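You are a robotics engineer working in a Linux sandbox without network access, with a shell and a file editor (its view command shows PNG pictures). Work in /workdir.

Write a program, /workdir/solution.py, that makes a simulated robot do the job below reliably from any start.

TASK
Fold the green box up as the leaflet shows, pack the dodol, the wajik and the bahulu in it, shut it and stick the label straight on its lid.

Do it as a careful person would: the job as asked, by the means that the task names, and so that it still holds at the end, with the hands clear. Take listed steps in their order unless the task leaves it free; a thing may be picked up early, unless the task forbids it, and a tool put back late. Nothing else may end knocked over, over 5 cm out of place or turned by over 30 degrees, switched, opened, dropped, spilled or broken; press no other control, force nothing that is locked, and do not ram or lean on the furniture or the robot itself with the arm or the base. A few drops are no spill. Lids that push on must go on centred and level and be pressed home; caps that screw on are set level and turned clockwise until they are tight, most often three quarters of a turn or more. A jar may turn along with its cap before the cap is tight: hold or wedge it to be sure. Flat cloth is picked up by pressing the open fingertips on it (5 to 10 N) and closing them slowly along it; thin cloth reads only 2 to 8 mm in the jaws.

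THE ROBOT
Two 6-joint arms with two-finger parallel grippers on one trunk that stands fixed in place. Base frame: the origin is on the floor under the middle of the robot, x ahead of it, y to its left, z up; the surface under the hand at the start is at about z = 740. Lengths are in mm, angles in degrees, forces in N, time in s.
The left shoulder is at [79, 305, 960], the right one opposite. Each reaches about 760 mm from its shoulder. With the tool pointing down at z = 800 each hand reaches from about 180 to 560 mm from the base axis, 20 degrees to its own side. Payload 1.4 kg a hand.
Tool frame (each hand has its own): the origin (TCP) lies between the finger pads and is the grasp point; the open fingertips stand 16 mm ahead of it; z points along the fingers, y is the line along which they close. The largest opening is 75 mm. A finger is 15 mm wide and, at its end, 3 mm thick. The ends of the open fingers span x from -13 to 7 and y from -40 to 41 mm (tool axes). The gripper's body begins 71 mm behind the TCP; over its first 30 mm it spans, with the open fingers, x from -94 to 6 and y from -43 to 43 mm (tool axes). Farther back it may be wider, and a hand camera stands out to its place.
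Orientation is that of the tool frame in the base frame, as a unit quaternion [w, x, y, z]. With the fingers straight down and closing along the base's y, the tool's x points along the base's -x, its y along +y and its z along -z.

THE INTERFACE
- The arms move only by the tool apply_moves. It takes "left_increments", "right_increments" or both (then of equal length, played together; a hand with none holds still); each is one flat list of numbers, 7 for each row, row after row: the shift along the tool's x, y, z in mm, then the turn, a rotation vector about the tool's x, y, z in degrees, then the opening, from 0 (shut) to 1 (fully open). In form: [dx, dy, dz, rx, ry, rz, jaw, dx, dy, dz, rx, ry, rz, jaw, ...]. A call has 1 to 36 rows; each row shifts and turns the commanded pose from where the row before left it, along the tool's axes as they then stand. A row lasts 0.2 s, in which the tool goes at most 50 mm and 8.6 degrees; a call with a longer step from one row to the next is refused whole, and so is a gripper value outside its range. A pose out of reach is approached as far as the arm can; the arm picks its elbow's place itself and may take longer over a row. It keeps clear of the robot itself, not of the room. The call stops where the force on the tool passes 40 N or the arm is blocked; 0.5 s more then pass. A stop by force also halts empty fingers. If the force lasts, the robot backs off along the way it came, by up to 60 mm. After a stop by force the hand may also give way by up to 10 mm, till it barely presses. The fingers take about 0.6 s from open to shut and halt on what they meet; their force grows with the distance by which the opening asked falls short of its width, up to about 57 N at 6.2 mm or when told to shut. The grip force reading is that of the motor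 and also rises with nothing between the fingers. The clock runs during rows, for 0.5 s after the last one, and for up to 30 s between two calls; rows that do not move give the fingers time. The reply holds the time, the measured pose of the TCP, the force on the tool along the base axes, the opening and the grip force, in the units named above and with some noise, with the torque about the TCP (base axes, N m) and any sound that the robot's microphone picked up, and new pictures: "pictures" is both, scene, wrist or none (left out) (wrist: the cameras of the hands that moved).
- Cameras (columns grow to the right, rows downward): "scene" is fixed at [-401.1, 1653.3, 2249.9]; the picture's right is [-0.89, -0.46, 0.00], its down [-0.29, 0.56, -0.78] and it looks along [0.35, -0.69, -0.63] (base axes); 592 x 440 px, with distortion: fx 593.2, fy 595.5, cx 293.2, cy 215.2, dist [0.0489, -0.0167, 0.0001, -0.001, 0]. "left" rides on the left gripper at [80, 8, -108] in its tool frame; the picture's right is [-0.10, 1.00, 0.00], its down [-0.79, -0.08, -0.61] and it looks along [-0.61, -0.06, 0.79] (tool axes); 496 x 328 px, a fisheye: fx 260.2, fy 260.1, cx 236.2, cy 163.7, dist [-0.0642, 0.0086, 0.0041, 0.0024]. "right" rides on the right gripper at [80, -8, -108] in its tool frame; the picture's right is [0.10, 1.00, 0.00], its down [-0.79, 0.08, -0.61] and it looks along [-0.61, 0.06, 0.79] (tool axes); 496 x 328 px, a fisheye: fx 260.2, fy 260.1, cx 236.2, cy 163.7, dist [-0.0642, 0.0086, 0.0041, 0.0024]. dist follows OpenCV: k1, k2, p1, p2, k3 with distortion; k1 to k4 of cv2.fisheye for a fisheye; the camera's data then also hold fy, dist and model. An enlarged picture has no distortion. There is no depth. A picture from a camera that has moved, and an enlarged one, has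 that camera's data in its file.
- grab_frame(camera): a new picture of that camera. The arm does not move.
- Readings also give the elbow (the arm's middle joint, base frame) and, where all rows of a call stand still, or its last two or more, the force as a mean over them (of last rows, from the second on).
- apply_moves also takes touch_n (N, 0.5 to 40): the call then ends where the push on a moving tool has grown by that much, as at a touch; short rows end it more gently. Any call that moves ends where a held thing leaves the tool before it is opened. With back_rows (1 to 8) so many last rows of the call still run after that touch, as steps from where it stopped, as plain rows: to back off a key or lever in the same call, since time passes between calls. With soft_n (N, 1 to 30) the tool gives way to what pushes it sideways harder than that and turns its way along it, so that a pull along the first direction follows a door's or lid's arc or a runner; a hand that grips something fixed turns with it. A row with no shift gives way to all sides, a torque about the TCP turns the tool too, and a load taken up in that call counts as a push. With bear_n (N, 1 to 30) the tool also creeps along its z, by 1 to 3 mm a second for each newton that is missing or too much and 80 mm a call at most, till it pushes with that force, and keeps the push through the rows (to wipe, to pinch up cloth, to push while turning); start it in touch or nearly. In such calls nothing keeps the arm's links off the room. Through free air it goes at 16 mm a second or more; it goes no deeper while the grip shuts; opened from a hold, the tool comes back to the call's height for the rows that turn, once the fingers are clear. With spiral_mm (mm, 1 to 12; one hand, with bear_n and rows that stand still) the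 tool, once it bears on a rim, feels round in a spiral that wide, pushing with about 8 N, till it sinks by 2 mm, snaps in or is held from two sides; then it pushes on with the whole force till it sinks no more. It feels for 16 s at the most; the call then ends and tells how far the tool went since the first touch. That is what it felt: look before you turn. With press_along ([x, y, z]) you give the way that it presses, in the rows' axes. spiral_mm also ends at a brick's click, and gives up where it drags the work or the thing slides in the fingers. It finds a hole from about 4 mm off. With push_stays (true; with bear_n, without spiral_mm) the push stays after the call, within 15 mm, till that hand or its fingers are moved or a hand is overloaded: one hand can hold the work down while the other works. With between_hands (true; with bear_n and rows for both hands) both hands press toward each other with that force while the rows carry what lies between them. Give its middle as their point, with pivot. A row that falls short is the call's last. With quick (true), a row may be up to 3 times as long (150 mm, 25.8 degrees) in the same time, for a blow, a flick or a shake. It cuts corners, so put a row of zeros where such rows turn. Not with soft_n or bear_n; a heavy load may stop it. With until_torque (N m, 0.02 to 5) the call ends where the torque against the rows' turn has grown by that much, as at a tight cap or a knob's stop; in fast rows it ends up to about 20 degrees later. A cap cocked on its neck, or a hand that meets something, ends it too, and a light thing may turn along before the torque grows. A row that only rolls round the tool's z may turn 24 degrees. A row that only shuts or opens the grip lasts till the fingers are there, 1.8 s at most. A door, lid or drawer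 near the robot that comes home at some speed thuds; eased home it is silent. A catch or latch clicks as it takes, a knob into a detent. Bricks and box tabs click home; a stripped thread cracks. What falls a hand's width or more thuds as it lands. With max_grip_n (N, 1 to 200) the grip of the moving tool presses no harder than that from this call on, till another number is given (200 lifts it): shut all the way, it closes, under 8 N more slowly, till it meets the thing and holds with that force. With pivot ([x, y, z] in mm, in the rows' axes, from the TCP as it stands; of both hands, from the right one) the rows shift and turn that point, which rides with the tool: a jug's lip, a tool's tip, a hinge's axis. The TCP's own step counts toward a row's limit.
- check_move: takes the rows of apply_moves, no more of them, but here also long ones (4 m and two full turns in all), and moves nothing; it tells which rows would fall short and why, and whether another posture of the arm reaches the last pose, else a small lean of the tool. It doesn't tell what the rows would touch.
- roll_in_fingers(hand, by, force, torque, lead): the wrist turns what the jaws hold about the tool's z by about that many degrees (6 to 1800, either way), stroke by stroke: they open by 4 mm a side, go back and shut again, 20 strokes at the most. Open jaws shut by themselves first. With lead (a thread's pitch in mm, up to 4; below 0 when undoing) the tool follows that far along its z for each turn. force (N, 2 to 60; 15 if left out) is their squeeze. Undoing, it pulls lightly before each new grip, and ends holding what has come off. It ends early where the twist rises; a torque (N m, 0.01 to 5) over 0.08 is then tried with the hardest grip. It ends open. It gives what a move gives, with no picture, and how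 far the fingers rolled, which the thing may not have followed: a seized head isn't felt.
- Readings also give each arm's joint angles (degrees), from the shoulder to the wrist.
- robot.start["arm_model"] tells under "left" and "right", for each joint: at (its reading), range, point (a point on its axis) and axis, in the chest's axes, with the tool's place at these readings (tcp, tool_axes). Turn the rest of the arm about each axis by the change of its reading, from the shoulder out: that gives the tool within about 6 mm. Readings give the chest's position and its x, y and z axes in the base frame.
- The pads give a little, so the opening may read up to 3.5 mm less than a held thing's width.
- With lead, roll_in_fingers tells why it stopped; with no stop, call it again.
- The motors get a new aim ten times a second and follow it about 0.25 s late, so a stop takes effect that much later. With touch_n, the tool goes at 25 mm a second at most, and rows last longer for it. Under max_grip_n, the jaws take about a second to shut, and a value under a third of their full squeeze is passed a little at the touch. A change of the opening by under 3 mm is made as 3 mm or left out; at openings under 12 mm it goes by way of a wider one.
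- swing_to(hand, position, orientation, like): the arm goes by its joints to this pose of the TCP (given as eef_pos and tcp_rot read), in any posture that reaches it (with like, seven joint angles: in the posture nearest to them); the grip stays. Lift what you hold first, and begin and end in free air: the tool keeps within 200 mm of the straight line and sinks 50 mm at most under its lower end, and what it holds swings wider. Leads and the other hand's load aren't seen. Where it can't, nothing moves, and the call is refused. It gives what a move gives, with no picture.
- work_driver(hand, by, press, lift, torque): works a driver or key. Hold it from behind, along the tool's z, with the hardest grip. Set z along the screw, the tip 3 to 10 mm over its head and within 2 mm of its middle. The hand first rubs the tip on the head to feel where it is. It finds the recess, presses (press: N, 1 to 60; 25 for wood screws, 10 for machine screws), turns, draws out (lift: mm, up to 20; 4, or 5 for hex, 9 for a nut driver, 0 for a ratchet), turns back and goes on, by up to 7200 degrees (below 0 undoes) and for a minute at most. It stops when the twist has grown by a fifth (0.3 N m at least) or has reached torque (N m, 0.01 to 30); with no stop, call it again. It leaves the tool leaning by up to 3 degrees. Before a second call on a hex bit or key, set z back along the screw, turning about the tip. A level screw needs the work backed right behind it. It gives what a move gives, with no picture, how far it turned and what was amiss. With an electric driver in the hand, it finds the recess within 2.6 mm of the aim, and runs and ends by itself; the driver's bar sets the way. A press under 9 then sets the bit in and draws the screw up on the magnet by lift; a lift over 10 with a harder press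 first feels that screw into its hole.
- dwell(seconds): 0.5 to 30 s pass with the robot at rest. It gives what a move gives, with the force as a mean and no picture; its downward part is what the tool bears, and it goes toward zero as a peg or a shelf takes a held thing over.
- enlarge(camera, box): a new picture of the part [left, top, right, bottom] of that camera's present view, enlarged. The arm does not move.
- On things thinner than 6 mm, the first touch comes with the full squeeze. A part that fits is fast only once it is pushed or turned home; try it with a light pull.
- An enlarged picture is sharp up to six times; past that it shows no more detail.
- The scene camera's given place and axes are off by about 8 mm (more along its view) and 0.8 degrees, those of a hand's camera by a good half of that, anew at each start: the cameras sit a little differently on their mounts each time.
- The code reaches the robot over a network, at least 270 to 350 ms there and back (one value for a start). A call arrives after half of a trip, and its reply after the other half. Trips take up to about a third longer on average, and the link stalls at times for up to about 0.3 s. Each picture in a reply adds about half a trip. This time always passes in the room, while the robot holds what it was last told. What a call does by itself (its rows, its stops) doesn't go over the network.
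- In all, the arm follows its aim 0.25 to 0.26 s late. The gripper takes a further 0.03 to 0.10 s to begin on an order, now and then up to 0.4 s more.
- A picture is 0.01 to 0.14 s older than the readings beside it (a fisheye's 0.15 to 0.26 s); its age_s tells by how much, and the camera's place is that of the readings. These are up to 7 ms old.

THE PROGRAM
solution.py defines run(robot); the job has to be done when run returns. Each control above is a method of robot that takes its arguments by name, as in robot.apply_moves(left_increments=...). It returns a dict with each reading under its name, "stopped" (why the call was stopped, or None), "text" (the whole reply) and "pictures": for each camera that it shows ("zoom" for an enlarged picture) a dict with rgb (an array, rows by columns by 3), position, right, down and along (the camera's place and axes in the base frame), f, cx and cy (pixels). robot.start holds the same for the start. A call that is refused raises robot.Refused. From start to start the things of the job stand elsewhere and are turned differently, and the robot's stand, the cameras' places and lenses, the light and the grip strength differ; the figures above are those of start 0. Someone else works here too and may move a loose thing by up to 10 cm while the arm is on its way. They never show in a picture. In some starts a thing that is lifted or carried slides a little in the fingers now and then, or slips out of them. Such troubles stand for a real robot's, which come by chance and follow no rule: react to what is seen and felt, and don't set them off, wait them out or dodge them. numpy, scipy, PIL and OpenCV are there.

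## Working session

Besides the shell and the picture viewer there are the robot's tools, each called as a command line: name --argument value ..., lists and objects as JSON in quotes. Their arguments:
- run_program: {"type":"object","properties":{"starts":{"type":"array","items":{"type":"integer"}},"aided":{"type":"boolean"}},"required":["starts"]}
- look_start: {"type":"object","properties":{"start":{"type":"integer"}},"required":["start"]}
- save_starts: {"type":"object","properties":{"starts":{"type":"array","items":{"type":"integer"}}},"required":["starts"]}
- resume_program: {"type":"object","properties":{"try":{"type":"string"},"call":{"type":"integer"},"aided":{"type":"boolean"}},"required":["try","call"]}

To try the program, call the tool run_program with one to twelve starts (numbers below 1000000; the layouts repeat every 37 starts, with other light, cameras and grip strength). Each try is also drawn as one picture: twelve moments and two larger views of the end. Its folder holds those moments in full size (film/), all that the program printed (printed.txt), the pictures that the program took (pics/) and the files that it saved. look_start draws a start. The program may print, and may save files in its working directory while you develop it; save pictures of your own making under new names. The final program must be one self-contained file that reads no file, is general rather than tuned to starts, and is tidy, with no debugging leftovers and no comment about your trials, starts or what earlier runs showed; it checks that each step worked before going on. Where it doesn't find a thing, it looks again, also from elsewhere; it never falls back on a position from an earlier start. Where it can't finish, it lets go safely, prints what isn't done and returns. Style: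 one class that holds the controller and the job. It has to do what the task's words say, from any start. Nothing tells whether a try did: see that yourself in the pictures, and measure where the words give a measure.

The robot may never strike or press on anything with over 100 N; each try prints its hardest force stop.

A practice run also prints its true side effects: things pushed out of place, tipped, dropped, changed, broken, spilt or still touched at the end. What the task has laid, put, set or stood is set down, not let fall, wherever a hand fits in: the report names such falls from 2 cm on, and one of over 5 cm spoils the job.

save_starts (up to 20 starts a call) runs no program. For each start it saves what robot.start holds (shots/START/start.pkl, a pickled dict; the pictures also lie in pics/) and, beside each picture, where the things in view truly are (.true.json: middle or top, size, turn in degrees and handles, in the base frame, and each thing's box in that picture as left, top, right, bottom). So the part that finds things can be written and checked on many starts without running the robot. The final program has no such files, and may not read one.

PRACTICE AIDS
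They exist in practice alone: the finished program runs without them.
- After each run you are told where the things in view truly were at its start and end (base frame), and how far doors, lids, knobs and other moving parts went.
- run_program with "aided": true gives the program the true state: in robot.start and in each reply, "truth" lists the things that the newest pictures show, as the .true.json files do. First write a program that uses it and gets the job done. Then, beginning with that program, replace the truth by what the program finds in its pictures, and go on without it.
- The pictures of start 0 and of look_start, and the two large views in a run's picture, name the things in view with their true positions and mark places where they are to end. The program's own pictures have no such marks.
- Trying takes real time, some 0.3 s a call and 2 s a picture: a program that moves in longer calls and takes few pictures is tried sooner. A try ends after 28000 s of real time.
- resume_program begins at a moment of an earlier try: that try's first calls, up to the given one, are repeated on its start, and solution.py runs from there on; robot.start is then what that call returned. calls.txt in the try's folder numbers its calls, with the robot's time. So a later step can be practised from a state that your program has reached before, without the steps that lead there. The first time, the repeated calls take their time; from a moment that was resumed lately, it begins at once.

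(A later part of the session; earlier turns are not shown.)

```bash
cd /workdir && python3 - <<'E'
s=open('src/40_fold.py').read()
a=s.index('    def back_step('); b=s.index('    def stand_up')
s=s[:a]+'''    def tuck_step(self, title, slope, routes):
        """A hand takes the tuck and by it bends the back wall and the lid.

        A route is a time to hold and its stops: the angles of back wall and lid, and how steeply the tuck stands.
        """
        rests = {name: self.angles[name] for name in ("back", "lid", "tuck")}
        here = np.array([rests["back"], rests["lid"], slope])

        def angles(back, lid, slope):
            return {"back": back, "lid": lid, "tuck": slope - back - lid}

        def through(seconds, *stops):
            nonlocal here
            stops = np.array([here, *stops])
            here = stops[-1]
            ways = [self.linked("tuck", grip, angles(*stop), rests) for a, b in zip(stops, stops[1:])
                    for stop in np.linspace(a, b, 2 + int(norm(b - a) / 26))[1:]]
            rests.update({name: self.set_by(rest, angles(*here)[name], seconds) for name, rest in rests.items()})
            return ways

        ways, grip, costs = self.pinch_ways("tuck", (0, 28, -28, 52, -52), (0, 14, -14, 28, -28), angles(*here)["tuck"], 34)
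        phases = {name: through(*route) for name, route in routes.items()}
        after = {name: rests[name] for name in ("back", "lid")}
        leave = through(0, (*after.values(), np.clip(sum(rests.values()), slope - 10, slope + 20)))
        step = self.step(title, self.bend_by_pinch, costs + abs(slope - 90) / 8, ("tuck",), True, above=ways[:1], pinch=ways[1:],
                         **phases, leave=leave + self.letting_go("tuck", grip, angles(*here)))
        step.after, step.disturbs = after, ["tuck", *self.ears("back")]
        step.holds = {name: route[0] for name, route in routes.items()}
        return step

    def lid_step(self, slope):
        """Pushes the tuck along the table, so that back wall and lid buckle up and the lid is bent backward."""
        routes = dict(lift=(4, (62, 6, slope + 15)), down=(0, (12, -12, slope), (26, -40, slope))) if self.angles["lid"] > -20 else {}
        return self.tuck_step("lid back", slope, dict(routes, first=(0, (58, -87, slope)), second=(12, (86, -119, slope))))

    def back_step(self, slope, high):
        """Bends the back wall over the floor, with the lid for a strut."""
        return self.tuck_step("back wall", slope, dict(first=(0, (100, -58, (slope + high) / 2)), second=(0, (126, -62, high)),
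                                                       third=(WALL_TIME, (149, -70, high))))

'''+s[b:]
a=s.index('    def stand_up'); b=s.index('    def raise_step')
s=s[:a]+'''    def bend_by_pinch(self, job):
        self.begin(job)
        self.pinch(job)
        self.bend(job)

'''+s[b:]
s=s.replace('''"raise " + side, self.stand_up,''','''"raise " + side, self.bend_by_pinch,''').replace('''step.seconds, step.after = 4, {outer: rest}''','''step.holds, step.after = dict(first=0, second=0, third=4), {outer: rest}''')
s=s.replace('''        step.seconds, step.after = seconds, {name: after}
''','''        step.holds, step.after = dict(first=0, second=0, third=seconds), {name: after}
''')
s=s.replace('''        scale = self.bend(job, "first", "second", "third", seconds=job.step.seconds)
        self.play(job, "leave", scale)
        self.end(job)
''','''        self.bend(job)
''')
s=s.replace('''self.flap_steps("tuck", 13)''','''self.flap_steps("tuck", 76, 152, FLAP_TIME)''')
s=s.replace('''            if not steps and (a["back"] < 79 or a["lid"] > -42):
                steps = [(0, self.back_step, *slopes) for slopes in BACK_SLOPES]
''','''            if not steps and a["lid"] > -45:
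                steps = [(0, self.lid_step, slope) for slope in (90, 104, 78)]
            if not steps and a["back"] < 79:
                steps = [(0, self.back_step, *slopes) for slopes in ((84, 116), (100, 112), (70, 100), (84, 100))]
''')
open('src/40_fold.py','w').write(s)
s=open('src/01_const.py').read()
s=s.replace("LIFT_TIME, FLAP_TIME, WALL_TIME = 4, 14, 24\nBACK_SLOPES = ((90, 118, 116), (102, 112, 110), (75, 100, 100), (90, 106, 104))","FLAP_TIME, WALL_TIME = 14, 24")
open('src/01_const.py','w').write(s)
s=open('src/30_plan.py').read()
a=s.index('    def bend('); b=s.index('    def end(')
s=s[:a]+'''    def bend(self, job):
        """Plays the phases that bend creases, learning how stiff these are and holding where told, and lets go."""
        scale = 1.0
        for phase, seconds in job.step.holds.items():
            self.play(job, phase, scale)
            scale, before = np.clip(scale * (1 + 0.8 * self.lack(job.hand)), 0.7, 1.5), scale
            if seconds:
                effort = self.arms[job.hand].effort * scale / before
                self.move({job.hand: to(force=effort[:3], twist=effort[6], rows=2)})
                self.wait(seconds)
        self.play(job, "leave", scale)
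        self.end(job)

'''+s[b:]
s=s.replace('''                                     to(force=-HOLD * Z, rows=2)]}, 15)
''','''                                     to(force=-15 * Z, rows=2)]}, 15)
            job.hold = np.clip(15 + HOLD - self.reply[holder.hand + "_wrist_force"][2], 10, HOLD)
''').replace("to(force=-HOLD * Z - row[1][:3]","to(force=-job.hold * Z - row[1][:3]")
s=s.replace("grips = [(0, 0, 54), (0, 14, 54), (0, -14, 54), (0, 27, 54), (0, -27, 54), (0, 0, 0)]","grips = [(0, tilt, jaw) for tilt in (0, 14, -14, 27, -27) for jaw in (45, 70)] + [(0, 0, 0)]")
s=s.replace("(-135, -100, -60, -30, 0, 30, 60, 100, 135)","(-135, -115, -80, -45, -15, 15, 45, 80, 115, 135)")
open('src/30_plan.py','w').write(s)
s=open('src/01_const.py').read()
s=s.replace("= 22.0, 19.0, 7.5","= 27.0, 19.0, 7.5")
open('src/01_const.py','w').write(s)
s=open('src/30_plan.py').read()
s=s.replace("forces=np.array([0 * Z, -HOLD * Z])","forces=np.array([0 * Z, (4 - HOLD) * Z])")
open('src/30_plan.py','w').write(s)
s=open('sim/go.py').read()
s=s.replace("wing=88, tuck=19)","wing=88, tuck=86)").replace(", tuck=78)",")")
open('sim/go.py','w').write(s)
s=open('maps.py').read()
s=s.replace("wing=88,tuck=19)","wing=88,tuck=86)").replace("tuck=78,","").replace("'back':(pre3,lambda:[P.back_step(*a) for a in BACK_SLOPES])","'back':(dict(pre3,back=45,lid=-62),lambda:[P.back_step(*a) for a in ((84, 116), (100, 112), (70, 100), (84, 100))])").replace("'lid':(dict(pre3,back=86),lambda:[P.lid_step()])","'lid':(pre3,lambda:[P.lid_step(a) for a in (90,104,78)])")
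open('maps.py','w').write(s)
E
./mk.sh x2; TAG=a python3 sim/go.py 9 0 pre3 "(280,0,-90)" 2 & TAG=a python3 sim/go.py 26 0 pre3 "(320,30,-70)" 2; wait; for n in 9 26; do ./sh.sh sim/out/run_start${n}_a "bw|l|tf"; done;  python3 maps2.py lid,back 0 & python3 maps2.py lid,back 90; wait
```

```text
9 robot 210 s; real 37 s; calls 77
26 robot 120 s; real 40 s; calls 53
 look left [41] hits 164 0.82 misfit 1 place [286.3 10.9 -89.9] NEW 0.1s
steps 0 0.7s ['lid back', 'lid back', 'lid back']
=== lid back by left cost -21 along [ 4.7 -0. -8.8] box [286.3 10.9 -89.9] 
 look left [43] hits 221 0.58 misfit 6 place [286.4 11.1 -90.5] 0.5s
[46] pinch x1.00 | l tip[-42.9 222.4 29.7] err[2.8 0. 1.4] F[ 4. 12.4 -1.1] w2.7 | r tip[136.1 17. 3.5] err[ 1.1 -1. 0.5] F[ 0.4 -0.6 26.4] w44.9 B282,1,741,-90,0 tf=89.9
[47] lift x1.00 | l tip[-39.7 117.1 182.9] err[3.5 0.3 0.8] F[ 3.2 7.4 -1.4] w2.6 | r tip[137.3 18.6 3.6] err[2.3 0.6 0.6] F[ 0.1 -0.3 25.8] w45.1 B278,0,745,-89,2 bw=59.7 l=6.5 tf=38.7
[50] down x1.04 | l tip[-43.9 216.3 32.1] err[-1. 3.4 -0.1] F[ 2.7 18. -0.4] w2.6 | r tip[137.5 18.8 3.4] err[2.5 0.8 0.4] F[ 0.4 -1.6 25.8] w44.9 B280,2,746,-89,3 bw=14.7 l=-23.5 tf=99.0
[51] first x1.10 | l tip[-43.6 183.8 34. ] err[-0.6 4.2 1.1] F[ 1.2 18.7 -0.6] w2.8 | r tip[137.1 18.6 3.4] err[2.1 0.6 0.4] F[ 0.5 -3.5 22.9] w45.0 B273,2,747,-89,3 bw=43.1 l=-67.7 tf=116.3
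[52] second x1.12 | l tip[-47.8 145.1 36.2] err[-4.5 -1.7 0. ] F[-0.1 18.4 -0.4] w5.1 | r tip[137.2 16.3 3.5] err[ 2.2 -1.7 0.5] F[ 0.5 -5.6 26.8] w44.6 B257,-1,747,-86,3 bw=59.9 l=-91.5 tf=122.8
[55] leave x1.11 | l tip[-42. 210.4 95.4] err[ 0.9 -0.4 0.9] F[ -6.7 -23.1 -2.4] w34.0 | r tip[135.3 16.3 3.5] err[ 0.3 -1.7 0.5] F[-0.1 -0.4 25.5] w45.0 B257,-5,741,-85,0 bw=28.6 l=-33.5 tf=86.0
 look left [57] hits 189 0.62 misfit 96 place [259.3 1.6 -84.6] NEW back=8(29)~2.0 lid=-15(-33)~3.0 rbe=-3(-0)~2.1 0.5s
steps 1 0.7s ['lid back', 'lid back', 'lid back']
=== lid back by left cost -48 along [ 4.7 0. -8.8] box [259.3 1.6 -84.6] 
 look left [60] NONE 0.4s
[63] pinch x1.00 | l tip[ 36.3 218.9 24.1] err[ 2.7 -1.3 1.6] F[ 6. 10.7 -1. ] w2.7 | r tip[136. 16.1 3.5] err[ 1. -1.9 0.5] F[ 1.9 -0.4 27.6] w44.9 B257,-5,742,-85,0 bw=23.5 l=-27.7 tf=94.3
[64] lift x1.00 | l tip[ 38.7 106.9 174.6] err[ 2.4 -7.2 -7.4] F[ 4.7 5.2 -4. ] w2.6 | r tip[137.3 17.8 3.6] err[ 2.3 -0.2 0.6] F[ 2.6 -1.9 28.1] w45.1 B244,-6,748,-82,4 bw=68.9 l=-1.9 tf=35.8
[67] down x0.89 | l tip[ 33.6 207.3 30.1] err[-2.7 -3.7 -2.5] F[ 4.5 14.5 -0.3] w2.1 | r tip[133.2 21.1 3.8] err[-1.8 3.1 0.8] F[ 1.6 -1.5 25.2] w44.9 B244,1,748,-85,4 bw=19.0 l=-27.1 tf=97.4
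[68] first x0.83 | l tip[ 32.5 188.3 36. ] err[-3.9 10.6 2.9] F[ 2.5 16.4 -0.7] w2.7 | r tip[134.1 18.8 3.8] err[-0.9 0.8 0.8] F[ 2.1 -2. 25.8] w44.6 B238,-1,749,-83,4 bw=37.0 l=-52.7 tf=107.7
[69] second x0.94 | l tip[ 31.9 151.7 36.5] err[-4.4 6.8 0.3] F[ 3. 18.9 -1.7] w2.6 | r tip[134.4 16.9 3.5] err[-0.6 -1.1 0.5] F[ 2.3 -3.4 26.8] w45.0 B234,-2,748,-83,4 bw=66.9 l=-94.1 tf=118.1
 SIM call 70: arms near 0.8
[72] leave x1.00 | l tip[ 37.2 207.9 95.7] err[ 0.9 -0.7 0.9] F[-4.4 -9. -2.4] w34.0 | r tip[131.2 15.2 3.3] err[-3.8 -2.8 0.3] F[ 1.1 0.4 24.9] w44.9 B238,3,741,-85,0 bw=36.6 l=-43.5 tf=86.0
 look left [74] NONE 1.3s
 look left [77] hits 217 0.55 misfit 33 place [242.2 15.6 -85.7] NEW front=80(84)~1.3 back=25(36)~1.2 lid=-40(-43)~1.2 rbe=-7(-3)~0.9 1.6s
 look left [41] hits 252 0.90 misfit 1 place [314.9 28.9 -71.4] NEW 0.1s
steps 0 0.7s ['lid back', 'lid back', 'lid back']
=== slide by front by left cost -33 along [ 0. 0. -10.] box [314.9 28.9 -71.4] to [313.1 15.7 -79.4]
 look left [43] hits 230 0.86 misfit 2 place [316.5 27.1 -71.2] 0.1s
[44] pinch x1.00 | l tip[ 45.6 -53.2 35.2] err[-0.1 0.8 0.7] F[-9.9 -2.7 2.5] w2.8 B321,31,742,-70,0 tf=86.0
[46] leave x1.00 | l tip[ 45.1 -51.9 91.6] err[0.1 2.2 1.2] F[-2. 1. -3.] w34.0 B324,22,741,-78,0 tf=86.0
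 look left [47] hits 235 0.82 misfit 0 place [320.3 17.5 -79.4] NEW front=82(84)~0.5 0.2s
steps 1 0.7s ['lid back', 'lid back', 'lid back']
=== slide by front by left cost -33 along [ 0. 0. -10.] box [320.3 17.5 -79.4] to [319.5 4.4 -87.4]
 look left [49] hits 218 0.80 misfit 1 place [320.2 17.7 -79.4] 0.1s
[50] pinch x1.00 | l tip[ 70.6 -52.5 35.8] err[-1.2 1.7 1.2] F[-12.2 -3.4 2.5] w2.9 B326,23,742,-79,1 bw=0.6 tf=86.0
[52] leave x1.00 | l tip[ 72. -51.8 92.3] err[-0. 2.3 1.4] F[-2.4 0. -3.1] w34.0 B329,10,741,-87,0 tf=86.0
 look left [53] hits 219 0.74 misfit 0 place [324.4 5.2 -87.8] NEW front=82(84)~0.4 0.2s
y=0       lid       back  
400    1225.73.1 3243.4423
360    1444.4241 322343223
320    21545531. 322434223
280    423472124 222242222
240    23227252. 2222.2222
y=90      lid       back  
400    .47..4.40 333.43324
360    25354.320 323324222
320    242457202 422422232
280    .43374530 322422222
240    442774516 2222.2242
```

```bash
cd /workdir && wc -l src/*.py ex/*.py sim/*.py && ls runs | tail -30
```

```text
   146 src/00_head.py
    95 src/01_const.py
   224 src/10_arm.py
   139 src/15_room.py
   419 src/20_vision.py
   268 src/30_plan.py
   376 src/40_fold.py
     4 src/99_run.py
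    57 ex/dev.py
   130 ex/x1.py
    38 ex/x2.py
     8 sim/film.py
    24 sim/go.py
    22 sim/par.py
   188 sim/sim.py
  2138 total
007_start9
008_start9
009_start9
010_start9
011_start9
012_start9
013_start0
013_start1
013_start2
013_start9
014_start9
015_start9
016_start9
017_start9
018_start9
019_start9
020_start120
020_start157
020_start194
020_start46
020_start83
020_start9
021_start0
021_start2
021_start4
021_start5
021_start6
021_start7
021_start8
021_start9
```

```bash
cd /workdir && cat src/00_head.py src/01_const.py src/10_arm.py
```

```text
"""Folds the gift box, packs the three sweets, shuts the lid and sticks the label on it.

Lengths are in mm, angles in degrees, forces in N. The box frame lies on the table under the
middle of the box's floor: x along the long side, y toward the lid, z up.
"""
from types import SimpleNamespace

import cv2
import numpy as np
from scipy.ndimage import map_coordinates
from scipy.sparse import coo_matrix
from scipy.sparse.csgraph import dijkstra
from scipy.spatial import cKDTree
from scipy.spatial.transform import Rotation

HANDS = ("left", "right")
OTHER = {"left": "right", "right": "left"}
SIDE = {"left": 1, "right": -1}
X, Y, Z = np.eye(3)
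TABLE = 740.0
TIP = 17.3
OPEN = 75.0


def sin(a):
    return np.sin(np.radians(a))


def cos(a):
    return np.cos(np.radians(a))


def wrap(a):
    return (a + 180) % 360 - 180


def norm(v):
    return np.linalg.norm(v, axis=-1)


def unit(v):
    v = np.asarray(v, float)
    return v / np.maximum(norm(v), 1e-9)[..., None]


def dot(a, b):
    return (a * b).sum(-1)


def pose(turn=np.eye(3), place=(0, 0, 0)):
    turn, place = np.asarray(turn, float), np.asarray(place, float)
    m = np.zeros(np.broadcast_shapes(turn.shape[:-2], place.shape[:-1]) + (4, 4))
    m[..., :3, :3], m[..., :3, 3], m[..., 3, 3] = turn, place, 1
    return m


def shift(*v):
    return pose(place=v[0] if len(v) == 1 else v)


def spin(axis, angle):
    """Rotation matrices about an axis, or about rotation vectors if the angle is 1."""
    vectors = np.asarray(angle, float)[..., None] * axis
    return Rotation.from_rotvec(vectors.reshape(-1, 3), degrees=True).as_matrix().reshape(*vectors.shape, 3)


def swing(point, axis, angle):
    """The motion that turns about a line."""
    turn = spin(np.asarray(axis, float), angle)
    return pose(turn, point - turn @ point)


def inv(m):
    turn = np.swapaxes(m[..., :3, :3], -1, -2)
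    return pose(turn, -(turn @ m[..., :3, 3:])[..., 0])


def carry(m, points):
    return np.asarray(points, float) @ np.swapaxes(m[..., :3, :3], -1, -2) + (
        m[..., None, :3, 3] if np.ndim(points) > 1 else m[..., :3, 3])


def motion(v):
    """A pose from six numbers: rotation vector, shift."""
    return pose(spin(v[..., :3], 1.0), v[..., 3:6])


def six(m):
    turns = Rotation.from_matrix(m[..., :3, :3].reshape(-1, 3, 3)).as_rotvec(degrees=True)
    return np.concatenate([turns.reshape(*m.shape[:-2], 3), m[..., :3, 3]], -1)


def planar(x, y, yaw, z=TABLE):
    return pose(spin(Z, yaw), np.stack(np.broadcast_arrays(x, y, z), -1))


def heading(m):
    return np.degrees(np.arctan2(m[..., 1, 0], m[..., 0, 0]))


def project(camera, points):
    """Pixels of points that are given in the camera's own frame."""
    off = np.hypot(points[..., 0], points[..., 1]) + 1e-9
    k = camera.get("dist")
    if camera.get("model") == "fisheye":
        t = np.arctan2(off, points[..., 2])
        s = t * t
        scale = t * (1 + s * (k[0] + s * (k[1] + s * (k[2] + s * k[3])))) / off
    else:
        scale = 1 / np.maximum(points[..., 2], 1e-3)
        if k is not None:
            s = np.minimum((off * scale) ** 2, 2)
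            scale = scale * (1 + s * (k[0] + s * (k[1] + s * k[4])))
    return points[..., :2] * scale[..., None] * (camera["f"], camera.get("fy", camera["f"])) + (
        camera["cx"], camera["cy"])


def camera_pose(camera):
    axes = np.c_[camera["right"], camera["down"], camera["along"]]
    return pose(Rotation.from_matrix(axes).as_matrix(), camera["position"])


def sample(image, pixels, outside=np.nan):
    return map_coordinates(image, [pixels[..., 1], pixels[..., 0]], order=1, cval=outside)


def dotted(line, gap):
    """Points spread along a polyline, and the line's direction at each."""
    points, ways = [], []
    for a, b in zip(line[:-1], line[1:]):
        n = int(norm(b - a) / gap + 0.3)
        points += [a + (b - a) * (k + 0.5) / n for k in range(n)]
        ways += [unit(b - a)] * n
    return np.reshape(points, (-1, line.shape[1])), np.reshape(ways, (-1, line.shape[1]))


def peak(score, offsets, reach):
    """For each row, the place and height of the best peak, nearer ones preferred."""
    score = np.nan_to_num(score)
    inner = score[:, 1:-1]
    is_peak = (inner >= score[:, :-2]) & (inner > score[:, 2:])
    best = (inner * is_peak * np.exp(-0.5 * (offsets[1:-1] / reach) ** 2)).argmax(1) + 1
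    row = np.arange(len(best))
    a, b, c = score[row, best - 1], score[row, best], score[row, best + 1]
    fine = 0.5 * (a - c) / np.minimum(a - 2 * b + c, -1e-9)
    return offsets[best] + (offsets[1] - offsets[0]) * np.clip(fine, -1, 1), b * is_peak[row, best - 1]


# The blank, lying flat. Each panel: its parent, the way in which it extends from its crease,
# the crease's distance from the middle along that way, and its outline from crease end to crease end.
HALF_CARD = 1.5
FLOOR_X, FLOOR_Y, WALL = 98.3, 54.1, 63.1
EAR = [(95, 57), (143, 58), (147, 62), (147, 100), (122, 114), (95, 115.2)]
MIDDLE_PANELS = {
    "front": ("floor", -Y, 54.1, [(-97, -54.1), (-97, -117.3), (-11, -117.3), (-7.5, -109.5), (0, -106.5),
                                  (7.5, -109.5), (11, -117.3), (97, -117.3), (97, -54.1)]),
    "back": ("floor", Y, 54.1, [(97, 54.1), (97, 117.2), (-97, 117.2), (-97, 54.1)]),
    "lid": ("back", Y, 117.2, [(88, 117.2), (88, 221.8), (-88, 221.8), (-88, 117.2)]),
    "tuck": ("lid", Y, 221.8, [(83.5, 221.8), (83.5, 262), (81, 271), (75, 277), (67, 280), (-67, 280),
                               (-75, 277), (-81, 271), (-83.5, 262), (-83.5, 221.8)]),
}
SIDE_PANELS = {
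    "front ear": ("front", 95, [(x, -y) for x, y in EAR[::-1]]),
    "back ear": ("back", 95, EAR),
    "outer": ("floor", 98.3, [(98.3, -55.5), (161.3, -55.5), (161.3, 55.5), (98.3, 55.5)]),
    "top": ("outer", 161.3, [(161.3, -53.5), (168.1, -53.5), (168.1, 53.5), (161.3, 53.5)]),
    "inner": ("top", 168.1, [(168.1, -51.5), (232, -49), (232, 49), (168.1, 51.5)]),
    "wing": ("lid", 87, [(87, 118), (100, 123), (115, 132), (130, 146), (143.5, 165), (143.5, 197), (87, 216.8)]),
}
SLOT = [(89, 17), (89, 39.5), (94, 39.5), (94, 17), (89, 17)]

# The left gripper's outline as its camera sees it when it is open, from the fingertips.
GRIPPER_OUTLINE = [
    [(6.5, -62, -75), (7.4, -61.1, -71.3), (7.4, -55.1, -56.6), (7.1, -47.6, -38), (6.7, -44.4, -28.9),
     (6, -40.2, -1.3), (6, -37.5, -1.3), (-7.3, -37.5, -1.6), (-37.1, -37.5, -44.1), (-48.4, -37.5, -60.8)],
    [(-36.4, 37.5, -47.6), (-8.8, 37.5, -3.4), (6, 37.5, -1.3), (6, 40.2, -1.3), (7.2, 44.4, -29.9),
     (7.6, 49.8, -44), (7.1, 59.8, -67), (6.4, 60.6, -80.6)],
    [(2.3, -17.9, -88.6), (2.3, -1, -88.6)],
    [(8.4, 3.1, -81.7), (8.5, 21, -81.7)],
]

# For each joint: how far its motor and its gear give (degrees per N m), and its dead band from friction.
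SOFTNESS = 1 / np.radians([80, 80, 80, 10, 10, 10])
GIVE = np.array([0.1, 0.03, 0.04, 0.25, 0.55, 0.4])
DEAD_BAND = np.array([0.22, 0.9, 0.62, 0.63, 0.48, 0.5])
# What is learnt about an arm: joint offsets, pose of its base, pose of its camera, give under load.
ARM_MEAN = np.r_[np.zeros(18), 0, 0, -0.1, 0.6, 0.9, 0]
ARM_SPREAD = np.r_[np.full(6, 3.0), 1, 1, 1, 15, 15, 8, 0.4, 0.4, 0.4, 4, 4, 6, 0.01, 0.2, 0.3, 0.5, 0.5, 0.5]
LOOK_NOISE = np.r_[np.full(3, 0.15), np.full(3, 0.7)]
PLATE = (np.array([-150, -600, 801]), np.array([151, 600, 864]))

# A crease: its stiffness (N mm per degree and mm of length), the share of a bend that stays, the bend
# that springs back whole, and the time in which that part sets too while the bend is held.
CREASE, SET_SHARE, YIELD, CREEP = 0.04, 0.6, 15.0, 17.0
# Flaps that are lifted off the table: their length, and where along the crease they can be taken.
FLAPS = {"front": (63.2, (-72, -45, 45, 72)), "tuck": (58.2, (-48, 0, 48)),
         **{f"{h} inner": (60.0, (0,)) for h in HANDS}, **{f"{h} wing": (56.5, (181 * SIDE[h],)) for h in HANDS}}
HOLD, LEVER_PRESS, PINCH_PRESS = 27.0, 19.0, 7.5
FLAP_TIME, WALL_TIME = 14, 24


class Snag(Exception):
    """A step that did not go as planned."""


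def to(goal=None, **more):
    """A waypoint: goal (pose of the fingertips), force, at (where it acts), jaw, step, rows, angles (of the box)."""
    return dict(more, goal=goal)


def aimed(along, x):
    """The turn of a hand with its fingers along a way and its camera toward x."""
    along = unit(along)
    x = unit(x - along * dot(along, np.asarray(x, float))[..., None])
    return np.stack(np.broadcast_arrays(x, np.cross(along, x), along), -1)


def placed(turn, place, at=(0, 0, 0)):
    """The pose with this turn that puts the hand's point `at` on a place."""
    return pose(turn, place) @ shift(-np.asarray(at, float))


def choices(*lists):
    """All the combinations of some values, as one array for each list."""
    return [v.ravel() for v in np.meshgrid(*(np.asarray(v) for v in lists), indexing="ij")]


def uprights(tilts=(14, 28)):
    """Turns of a hand that points more or less down, and their tilts."""
    tilt, way, roll = choices((0, *tilts), range(0, 360, 45), range(0, 360, 45))
    tilt, way, roll = (v[(tilt > 0) | (way == 0)] for v in (tilt, way, roll))
    return spin(np.c_[cos(way), sin(way), 0 * way], tilt) @ spin(Z, roll) @ spin(Y, 180), tilt


def box_distance(points, low, high):
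    gap = np.maximum(low - points, points - high)
    return norm(np.maximum(gap, 0)) + np.minimum(gap.max(-1), 0)


class Packer:
    """The controller of the two arms, and the job."""

    def __init__(self, robot):
        self.robot = robot
        self.reply = robot.start
        self.arms = {h: self.read_arm(h) for h in HANDS}
        self.build_blank()
        self.build_gripper()
        self.angles = dict.fromkeys(self.panels, 0.0)
        self.unsure = dict.fromkeys(list(self.panels)[1:], 0.2)
        self.box_places = []
        self.touched = True
        self.looks = []
        self.obstacles = {}
        self.sweets = {}
        self.failures = {}
        self.table_edge = 0.0
        self.random = np.random.default_rng(0)
        for h in HANDS:
            self.resync(h)

    # ---------------------------------------------------------------- kinematics

    def read_arm(self, h):
        model = self.robot.start["arm_model"][h]
        used = [0, 1, 3, 4, 5, 6]
        chest = np.array(self.robot.start["chest position"]).round(-1)
        a = SimpleNamespace(at=np.array(model["at"])[used], range=np.array(model["range"])[used],
                            points=np.array(model["point"])[used] + chest,
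                            axes=unit(np.array(model["axis"])[used]))
        a.tool = pose(Rotation.from_matrix(np.transpose(model["tool_axes"])).as_matrix(),
                      model["tcp"] + chest) @ shift(0, 0, TIP)
        a.cross = np.cross(np.eye(3), a.axes[:, None])
        a.wrist = a.points[5] + a.axes[5] * dot(a.points[4] - a.points[5], a.axes[5])
        a.ahead = np.cross(a.axes[1], Z) * np.sign(dot(np.cross(a.axes[1], Z), a.points[1] - a.points[0]))
        a.mount = inv(self.read_pose(h)) @ camera_pose(self.robot.start["pictures"][h])
        a.learnt, a.mean, a.weight = ARM_MEAN.copy(), ARM_MEAN.copy(), np.diag(ARM_SPREAD ** -2.0)
        a.jaw, a.load = self.reply[h + "_grip_width"], 0
        return a

    def read_pose(self, h):
        w, x, y, z = self.reply[h + "_tcp_rot"]
        return pose(Rotation.from_quat([x, y, z, w]).as_matrix(), self.reply[h + "_eef_pos"]) @ shift(0, 0, TIP)

    @staticmethod
    def chain(a, q):
        """Fingertip poses, joint points and joint axes for rows of joint angles."""
        turn, place = np.broadcast_to(np.eye(3), q.shape[:-1] + (3, 3)), np.zeros(3)
        s, c = sin(q - a.at)[..., None, None], cos(q - a.at)[..., None, None]
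        points, axes = [], []
        for i, k in enumerate(a.cross):
            axes.append(turn @ a.axes[i])
            points.append(turn @ a.points[i] + place)
            turn = turn @ (np.eye(3) + s[..., i, :, :] * k + (1 - c[..., i, :, :]) * (k @ k))
            place = points[-1] - turn @ a.points[i]
        return pose(turn, place) @ a.tool, np.stack(points, -2), np.stack(axes, -2)

    def solve(self, a, goal):
        """Joint angles for fingertip poses, and how many degrees they stay within the arm's reach."""
        def signed(u, v, axis):
            return np.degrees(np.arctan2(dot(np.cross(u, v), axis), dot(u, v) - dot(u, axis) * dot(v, axis)))

        def flat(v, ahead=a.ahead):
            return dot(v, ahead) + 1j * v[..., 2]

        wrist = goal[..., :3, :3] @ carry(inv(a.tool), a.wrist) + goal[..., :3, 3]
        ahead = unit((wrist - a.points[0]) * (1, 1, 0))
        roll = goal[..., :3, :3] @ (a.tool[:3, :3].T @ a.axes[5])
        pitch = np.angle(flat(roll, ahead) / flat(a.axes[5]))
        upper, fore = flat(a.points[2] - a.points[1]), flat(a.points[3] - a.points[2])
        reach = (flat(wrist - a.points[0], ahead) - flat(a.points[1] - a.points[0])
                 - flat(a.wrist - a.points[3]) * np.exp(1j * pitch))
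        inner = (abs(reach) ** 2 - abs(upper) ** 2 - abs(fore) ** 2) / (2 * abs(upper * fore))
        elbow = -np.arccos(np.clip(inner, -1, 1)) - np.angle(fore / upper)
        shoulder = np.angle(reach / (upper + fore * np.exp(1j * elbow)))
        sense = a.axes[1:4] @ np.cross(a.ahead, Z)
        q = np.zeros(goal.shape[:-2] + (6,)) + a.at
        q[..., 0] += signed(a.ahead, ahead, a.axes[0])
        q[..., 1:4] += np.degrees(np.stack([shoulder, elbow, pitch - shoulder - elbow], -1)) * np.sign(sense)
        q[..., 3] = wrap(q[..., 3])
        axes = self.chain(a, q)[2]
        q[..., 4] += signed(axes[..., 5, :], roll, axes[..., 4, :])
        tool, _, axes = self.chain(a, q)
        q[..., 5] = wrap(q[..., 5] + signed(tool[..., :3, 0], goal[..., :3, 0], axes[..., 5, :]))
        spare = np.minimum(q - a.range[:, 0], a.range[:, 1] - q).min(-1)
        return q, np.minimum(np.minimum(spare, 162 - q[..., 2]), (0.89 - inner) * 150)

    def torques(self, a, q, force=None, at=None):
        """Joint torques (N m): of the arm's own weight, or of a force at a point of the hand."""
        tool, points, axes = self.chain(a, q)
        if force is not None:
            point = (tool[..., :3, :3] @ at[..., None])[..., 0] + tool[..., :3, 3]
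            return dot(np.cross(point[..., None, :] - points, force[..., None, :]), axes) / 1000
        masses = ((1.2, points[..., 1:3, :].mean(-2), 1), (1.0, points[..., 2:4, :].mean(-2), 2),
                  (0.4, points[..., 4, :], 3), (1.0, carry(tool, (-40, 0, -126)), 5))
        return sum(dot(np.cross(centre[..., None, :] - points, -9.81 * mass * Z), axes) * (np.arange(6) <= link)
                   for mass, centre, link in masses) / 1000

    @staticmethod
    def base(a, learnt):
        return shift(a.points[0]) @ motion(learnt[6:12]) @ shift(-a.points[0])

    def true_pose(self, a, q, learnt):
        """Where the fingertips truly are when the motors of the unloaded arm read q."""
        return self.base(a, learnt) @ self.chain(a, q + learnt[:6] + learnt[18:] * self.torques(a, q))[0]

    def motor_angles(self, h, goal):
        """The readings at which the fingertips truly are at these poses, and the reach to spare."""
        a = self.arms[h]
        true, spare = self.solve(a, inv(self.base(a, a.learnt)) @ goal)
        q = true - a.learnt[:6]
        q = q - a.learnt[18:] * self.torques(a, q)
        return q, np.minimum(spare, np.minimum(q - a.range[:, 0], a.range[:, 1] - q).min(-1))

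    def joints(self, h):
        """The joint angles as read, less what the arm gives under the force that it exerts."""
        a = self.arms[h]
        return self.solve(a, self.read_pose(h))[0] - GIVE * a.push

    def where(self, h):
        """The true pose of the fingertips now."""
        return self.true_pose(self.arms[h], self.joints(h), self.arms[h].learnt)

    def width(self, h):
        return self.reply[h + "_grip_width"]

    # ---------------------------------------------------------------- moving

    def resync(self, h):
        """Takes the hand's present pose for what it was last told."""
        a = self.arms[h]
        a.effort, a.push, a.sense = np.zeros(7), np.zeros(6), np.zeros(6)
        a.told, a.q, a.goal = self.read_pose(h), self.joints(h), self.where(h)

    def expand(self, h, ways, step):
        """Rows (pose, effort, jaw) that lead the hand through the waypoints. An effort is force, at and twist."""
        a = self.arms[h]
        goal, effort, jaw, rows = a.goal, a.effort, a.jaw, []
        for way in ways if isinstance(ways, list) else [ways]:
            way = way if isinstance(way, dict) else to(way)
            end = goal if way["goal"] is None else way["goal"]
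            end_effort = np.r_[way.get("force", effort[:3]), way.get("at", effort[3:6]),
                               way.get("twist", 0 if "force" in way else effort[6])]
            turn, line = six(inv(goal) @ end)[:3], end[:3, 3] - goal[:3, 3]
            if abs(way.get("jaw", jaw) - jaw) >= 3 or way.get("jaw") in (0, OPEN):
                jaw = way["jaw"]
            n = max(way.get("rows", 1), int(np.ceil(max(norm(line) / way.get("step", step), norm(turn) / 7.5) - 1e-6)))
            for t in np.arange(1, n + 1) / n:
                rows.append((pose(goal[:3, :3] @ spin(turn, t), goal[:3, 3] + line * t), effort + (end_effort - effort) * t, jaw))
            goal, effort = end, end_effort
        return rows

    def move(self, plans, step=30, **options):
        """Leads one hand or both through their waypoints, allowing for friction and for the soft joints."""
        plans = {h: self.expand(h, ways, step) for h, ways in plans.items()}
        solved = {}
        for h, rows in plans.items():
            a = self.arms[h]
            goals, efforts, _ = map(np.array, zip(*rows))
            q, spare = self.motor_angles(h, goals)
            if spare.min() < -1.5:
                raise Snag(f"the {h} hand can't reach there")
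            solved[h] = q, self.torques(a, q, efforts[:, :3], efforts[:, 3:6]) + self.chain(a, q)[2][..., 2] * efforts[:, 6:] / 1000
        orders = {}
        for h, (q, pushes) in solved.items():
            a, orders[h] = self.arms[h], []
            for angles, a.push, (a.goal, a.effort, a.jaw) in zip(q, pushes, plans[h]):
                a.q, a.sense = angles, np.clip(a.sense + (angles - a.q) / 0.25, -1, 1)
                orders[h].append(self.order(a))
        self.send(orders, **options)

    @staticmethod
    def order(a):
        """The joint angles and the opening that an arm has to be told."""
        return a.q + DEAD_BAND * a.sense + a.push * (SOFTNESS + GIVE), a.jaw

    def settle(self, *hands, times=2, within=1.0):
        """Nudges the joints that friction has left off their aim."""
        for _ in range(times):
            orders = {}
            for h in hands:
                a = self.arms[h]
                if norm(a.goal[:3, 3] - self.where(h)[:3, 3]) < within:
                    continue
                off = a.q - self.joints(h)
                further = np.where(off * a.sense > 0, a.sense + off / DEAD_BAND, np.sign(off))
                a.sense = np.where(abs(off) > (0.08, 0.08, 0.08, 0.2, 0.2, 0.3), further, a.sense)
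                orders[h] = [self.order(a)]
            if orders:
                self.send(orders)

    def lack(self, h):
        """By what share the force that the hand meets is greater than the force allowed for."""
        a = self.arms[h]
        give = a.push * (SOFTNESS + GIVE) / DEAD_BAND
        return give @ ((a.q - self.joints(h)) / DEAD_BAND) / (give @ give + 1)

    def send(self, orders, **options):
        """Turns rows of joint angles into the robot's steps and plays them."""
        count = max(map(len, orders.values()))
        poses, rows = {}, {h: [] for h in orders}
        for h in orders:
            a = self.arms[h]
            orders[h] += orders[h][-1:] * (count - len(orders[h]))
            q = np.clip([order[0] for order in orders[h]], a.range[:, 0] + 0.4, a.range[:, 1] - 0.4)
            poses[h] = np.concatenate([a.told[None], self.chain(a, q)[0]]) @ shift(0, 0, -TIP)
        steps = {h: six(inv(p[:-1]) @ p[1:]) for h, p in poses.items()}
        for i in range(count):
            n = 1 + int(max(max(norm(s[i, :3]) / 8.5, norm(s[i, 3:]) / 49) for s in steps.values()))
            for h in orders:
                parts = motion(steps[h][i] * np.arange(n + 1)[:, None] / n)
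                rows[h] += [[*d[3:], *d[:3], orders[h][i][1] / OPEN] for d in six(inv(parts[:-1]) @ parts[1:])]
        for h in orders:
            self.arms[h].told = poses[h][-1] @ shift(0, 0, TIP)
        for i in range(0, len(rows[h]), 36):
            self.reply = self.robot.apply_moves(
                **{h + "_increments": np.ravel(r[i:i + 36]).tolist() for h, r in rows.items()}, **options)
            fault = self.reply["stopped"] or next((k + str(v) for k, v in self.reply.items() if "out of reach" in k), None)
            if fault:
                for h in orders:
                    self.resync(h)
                raise Snag("the arm stopped: " + fault)

    def wait(self, seconds):
        self.reply = self.robot.dwell(seconds=seconds)
```

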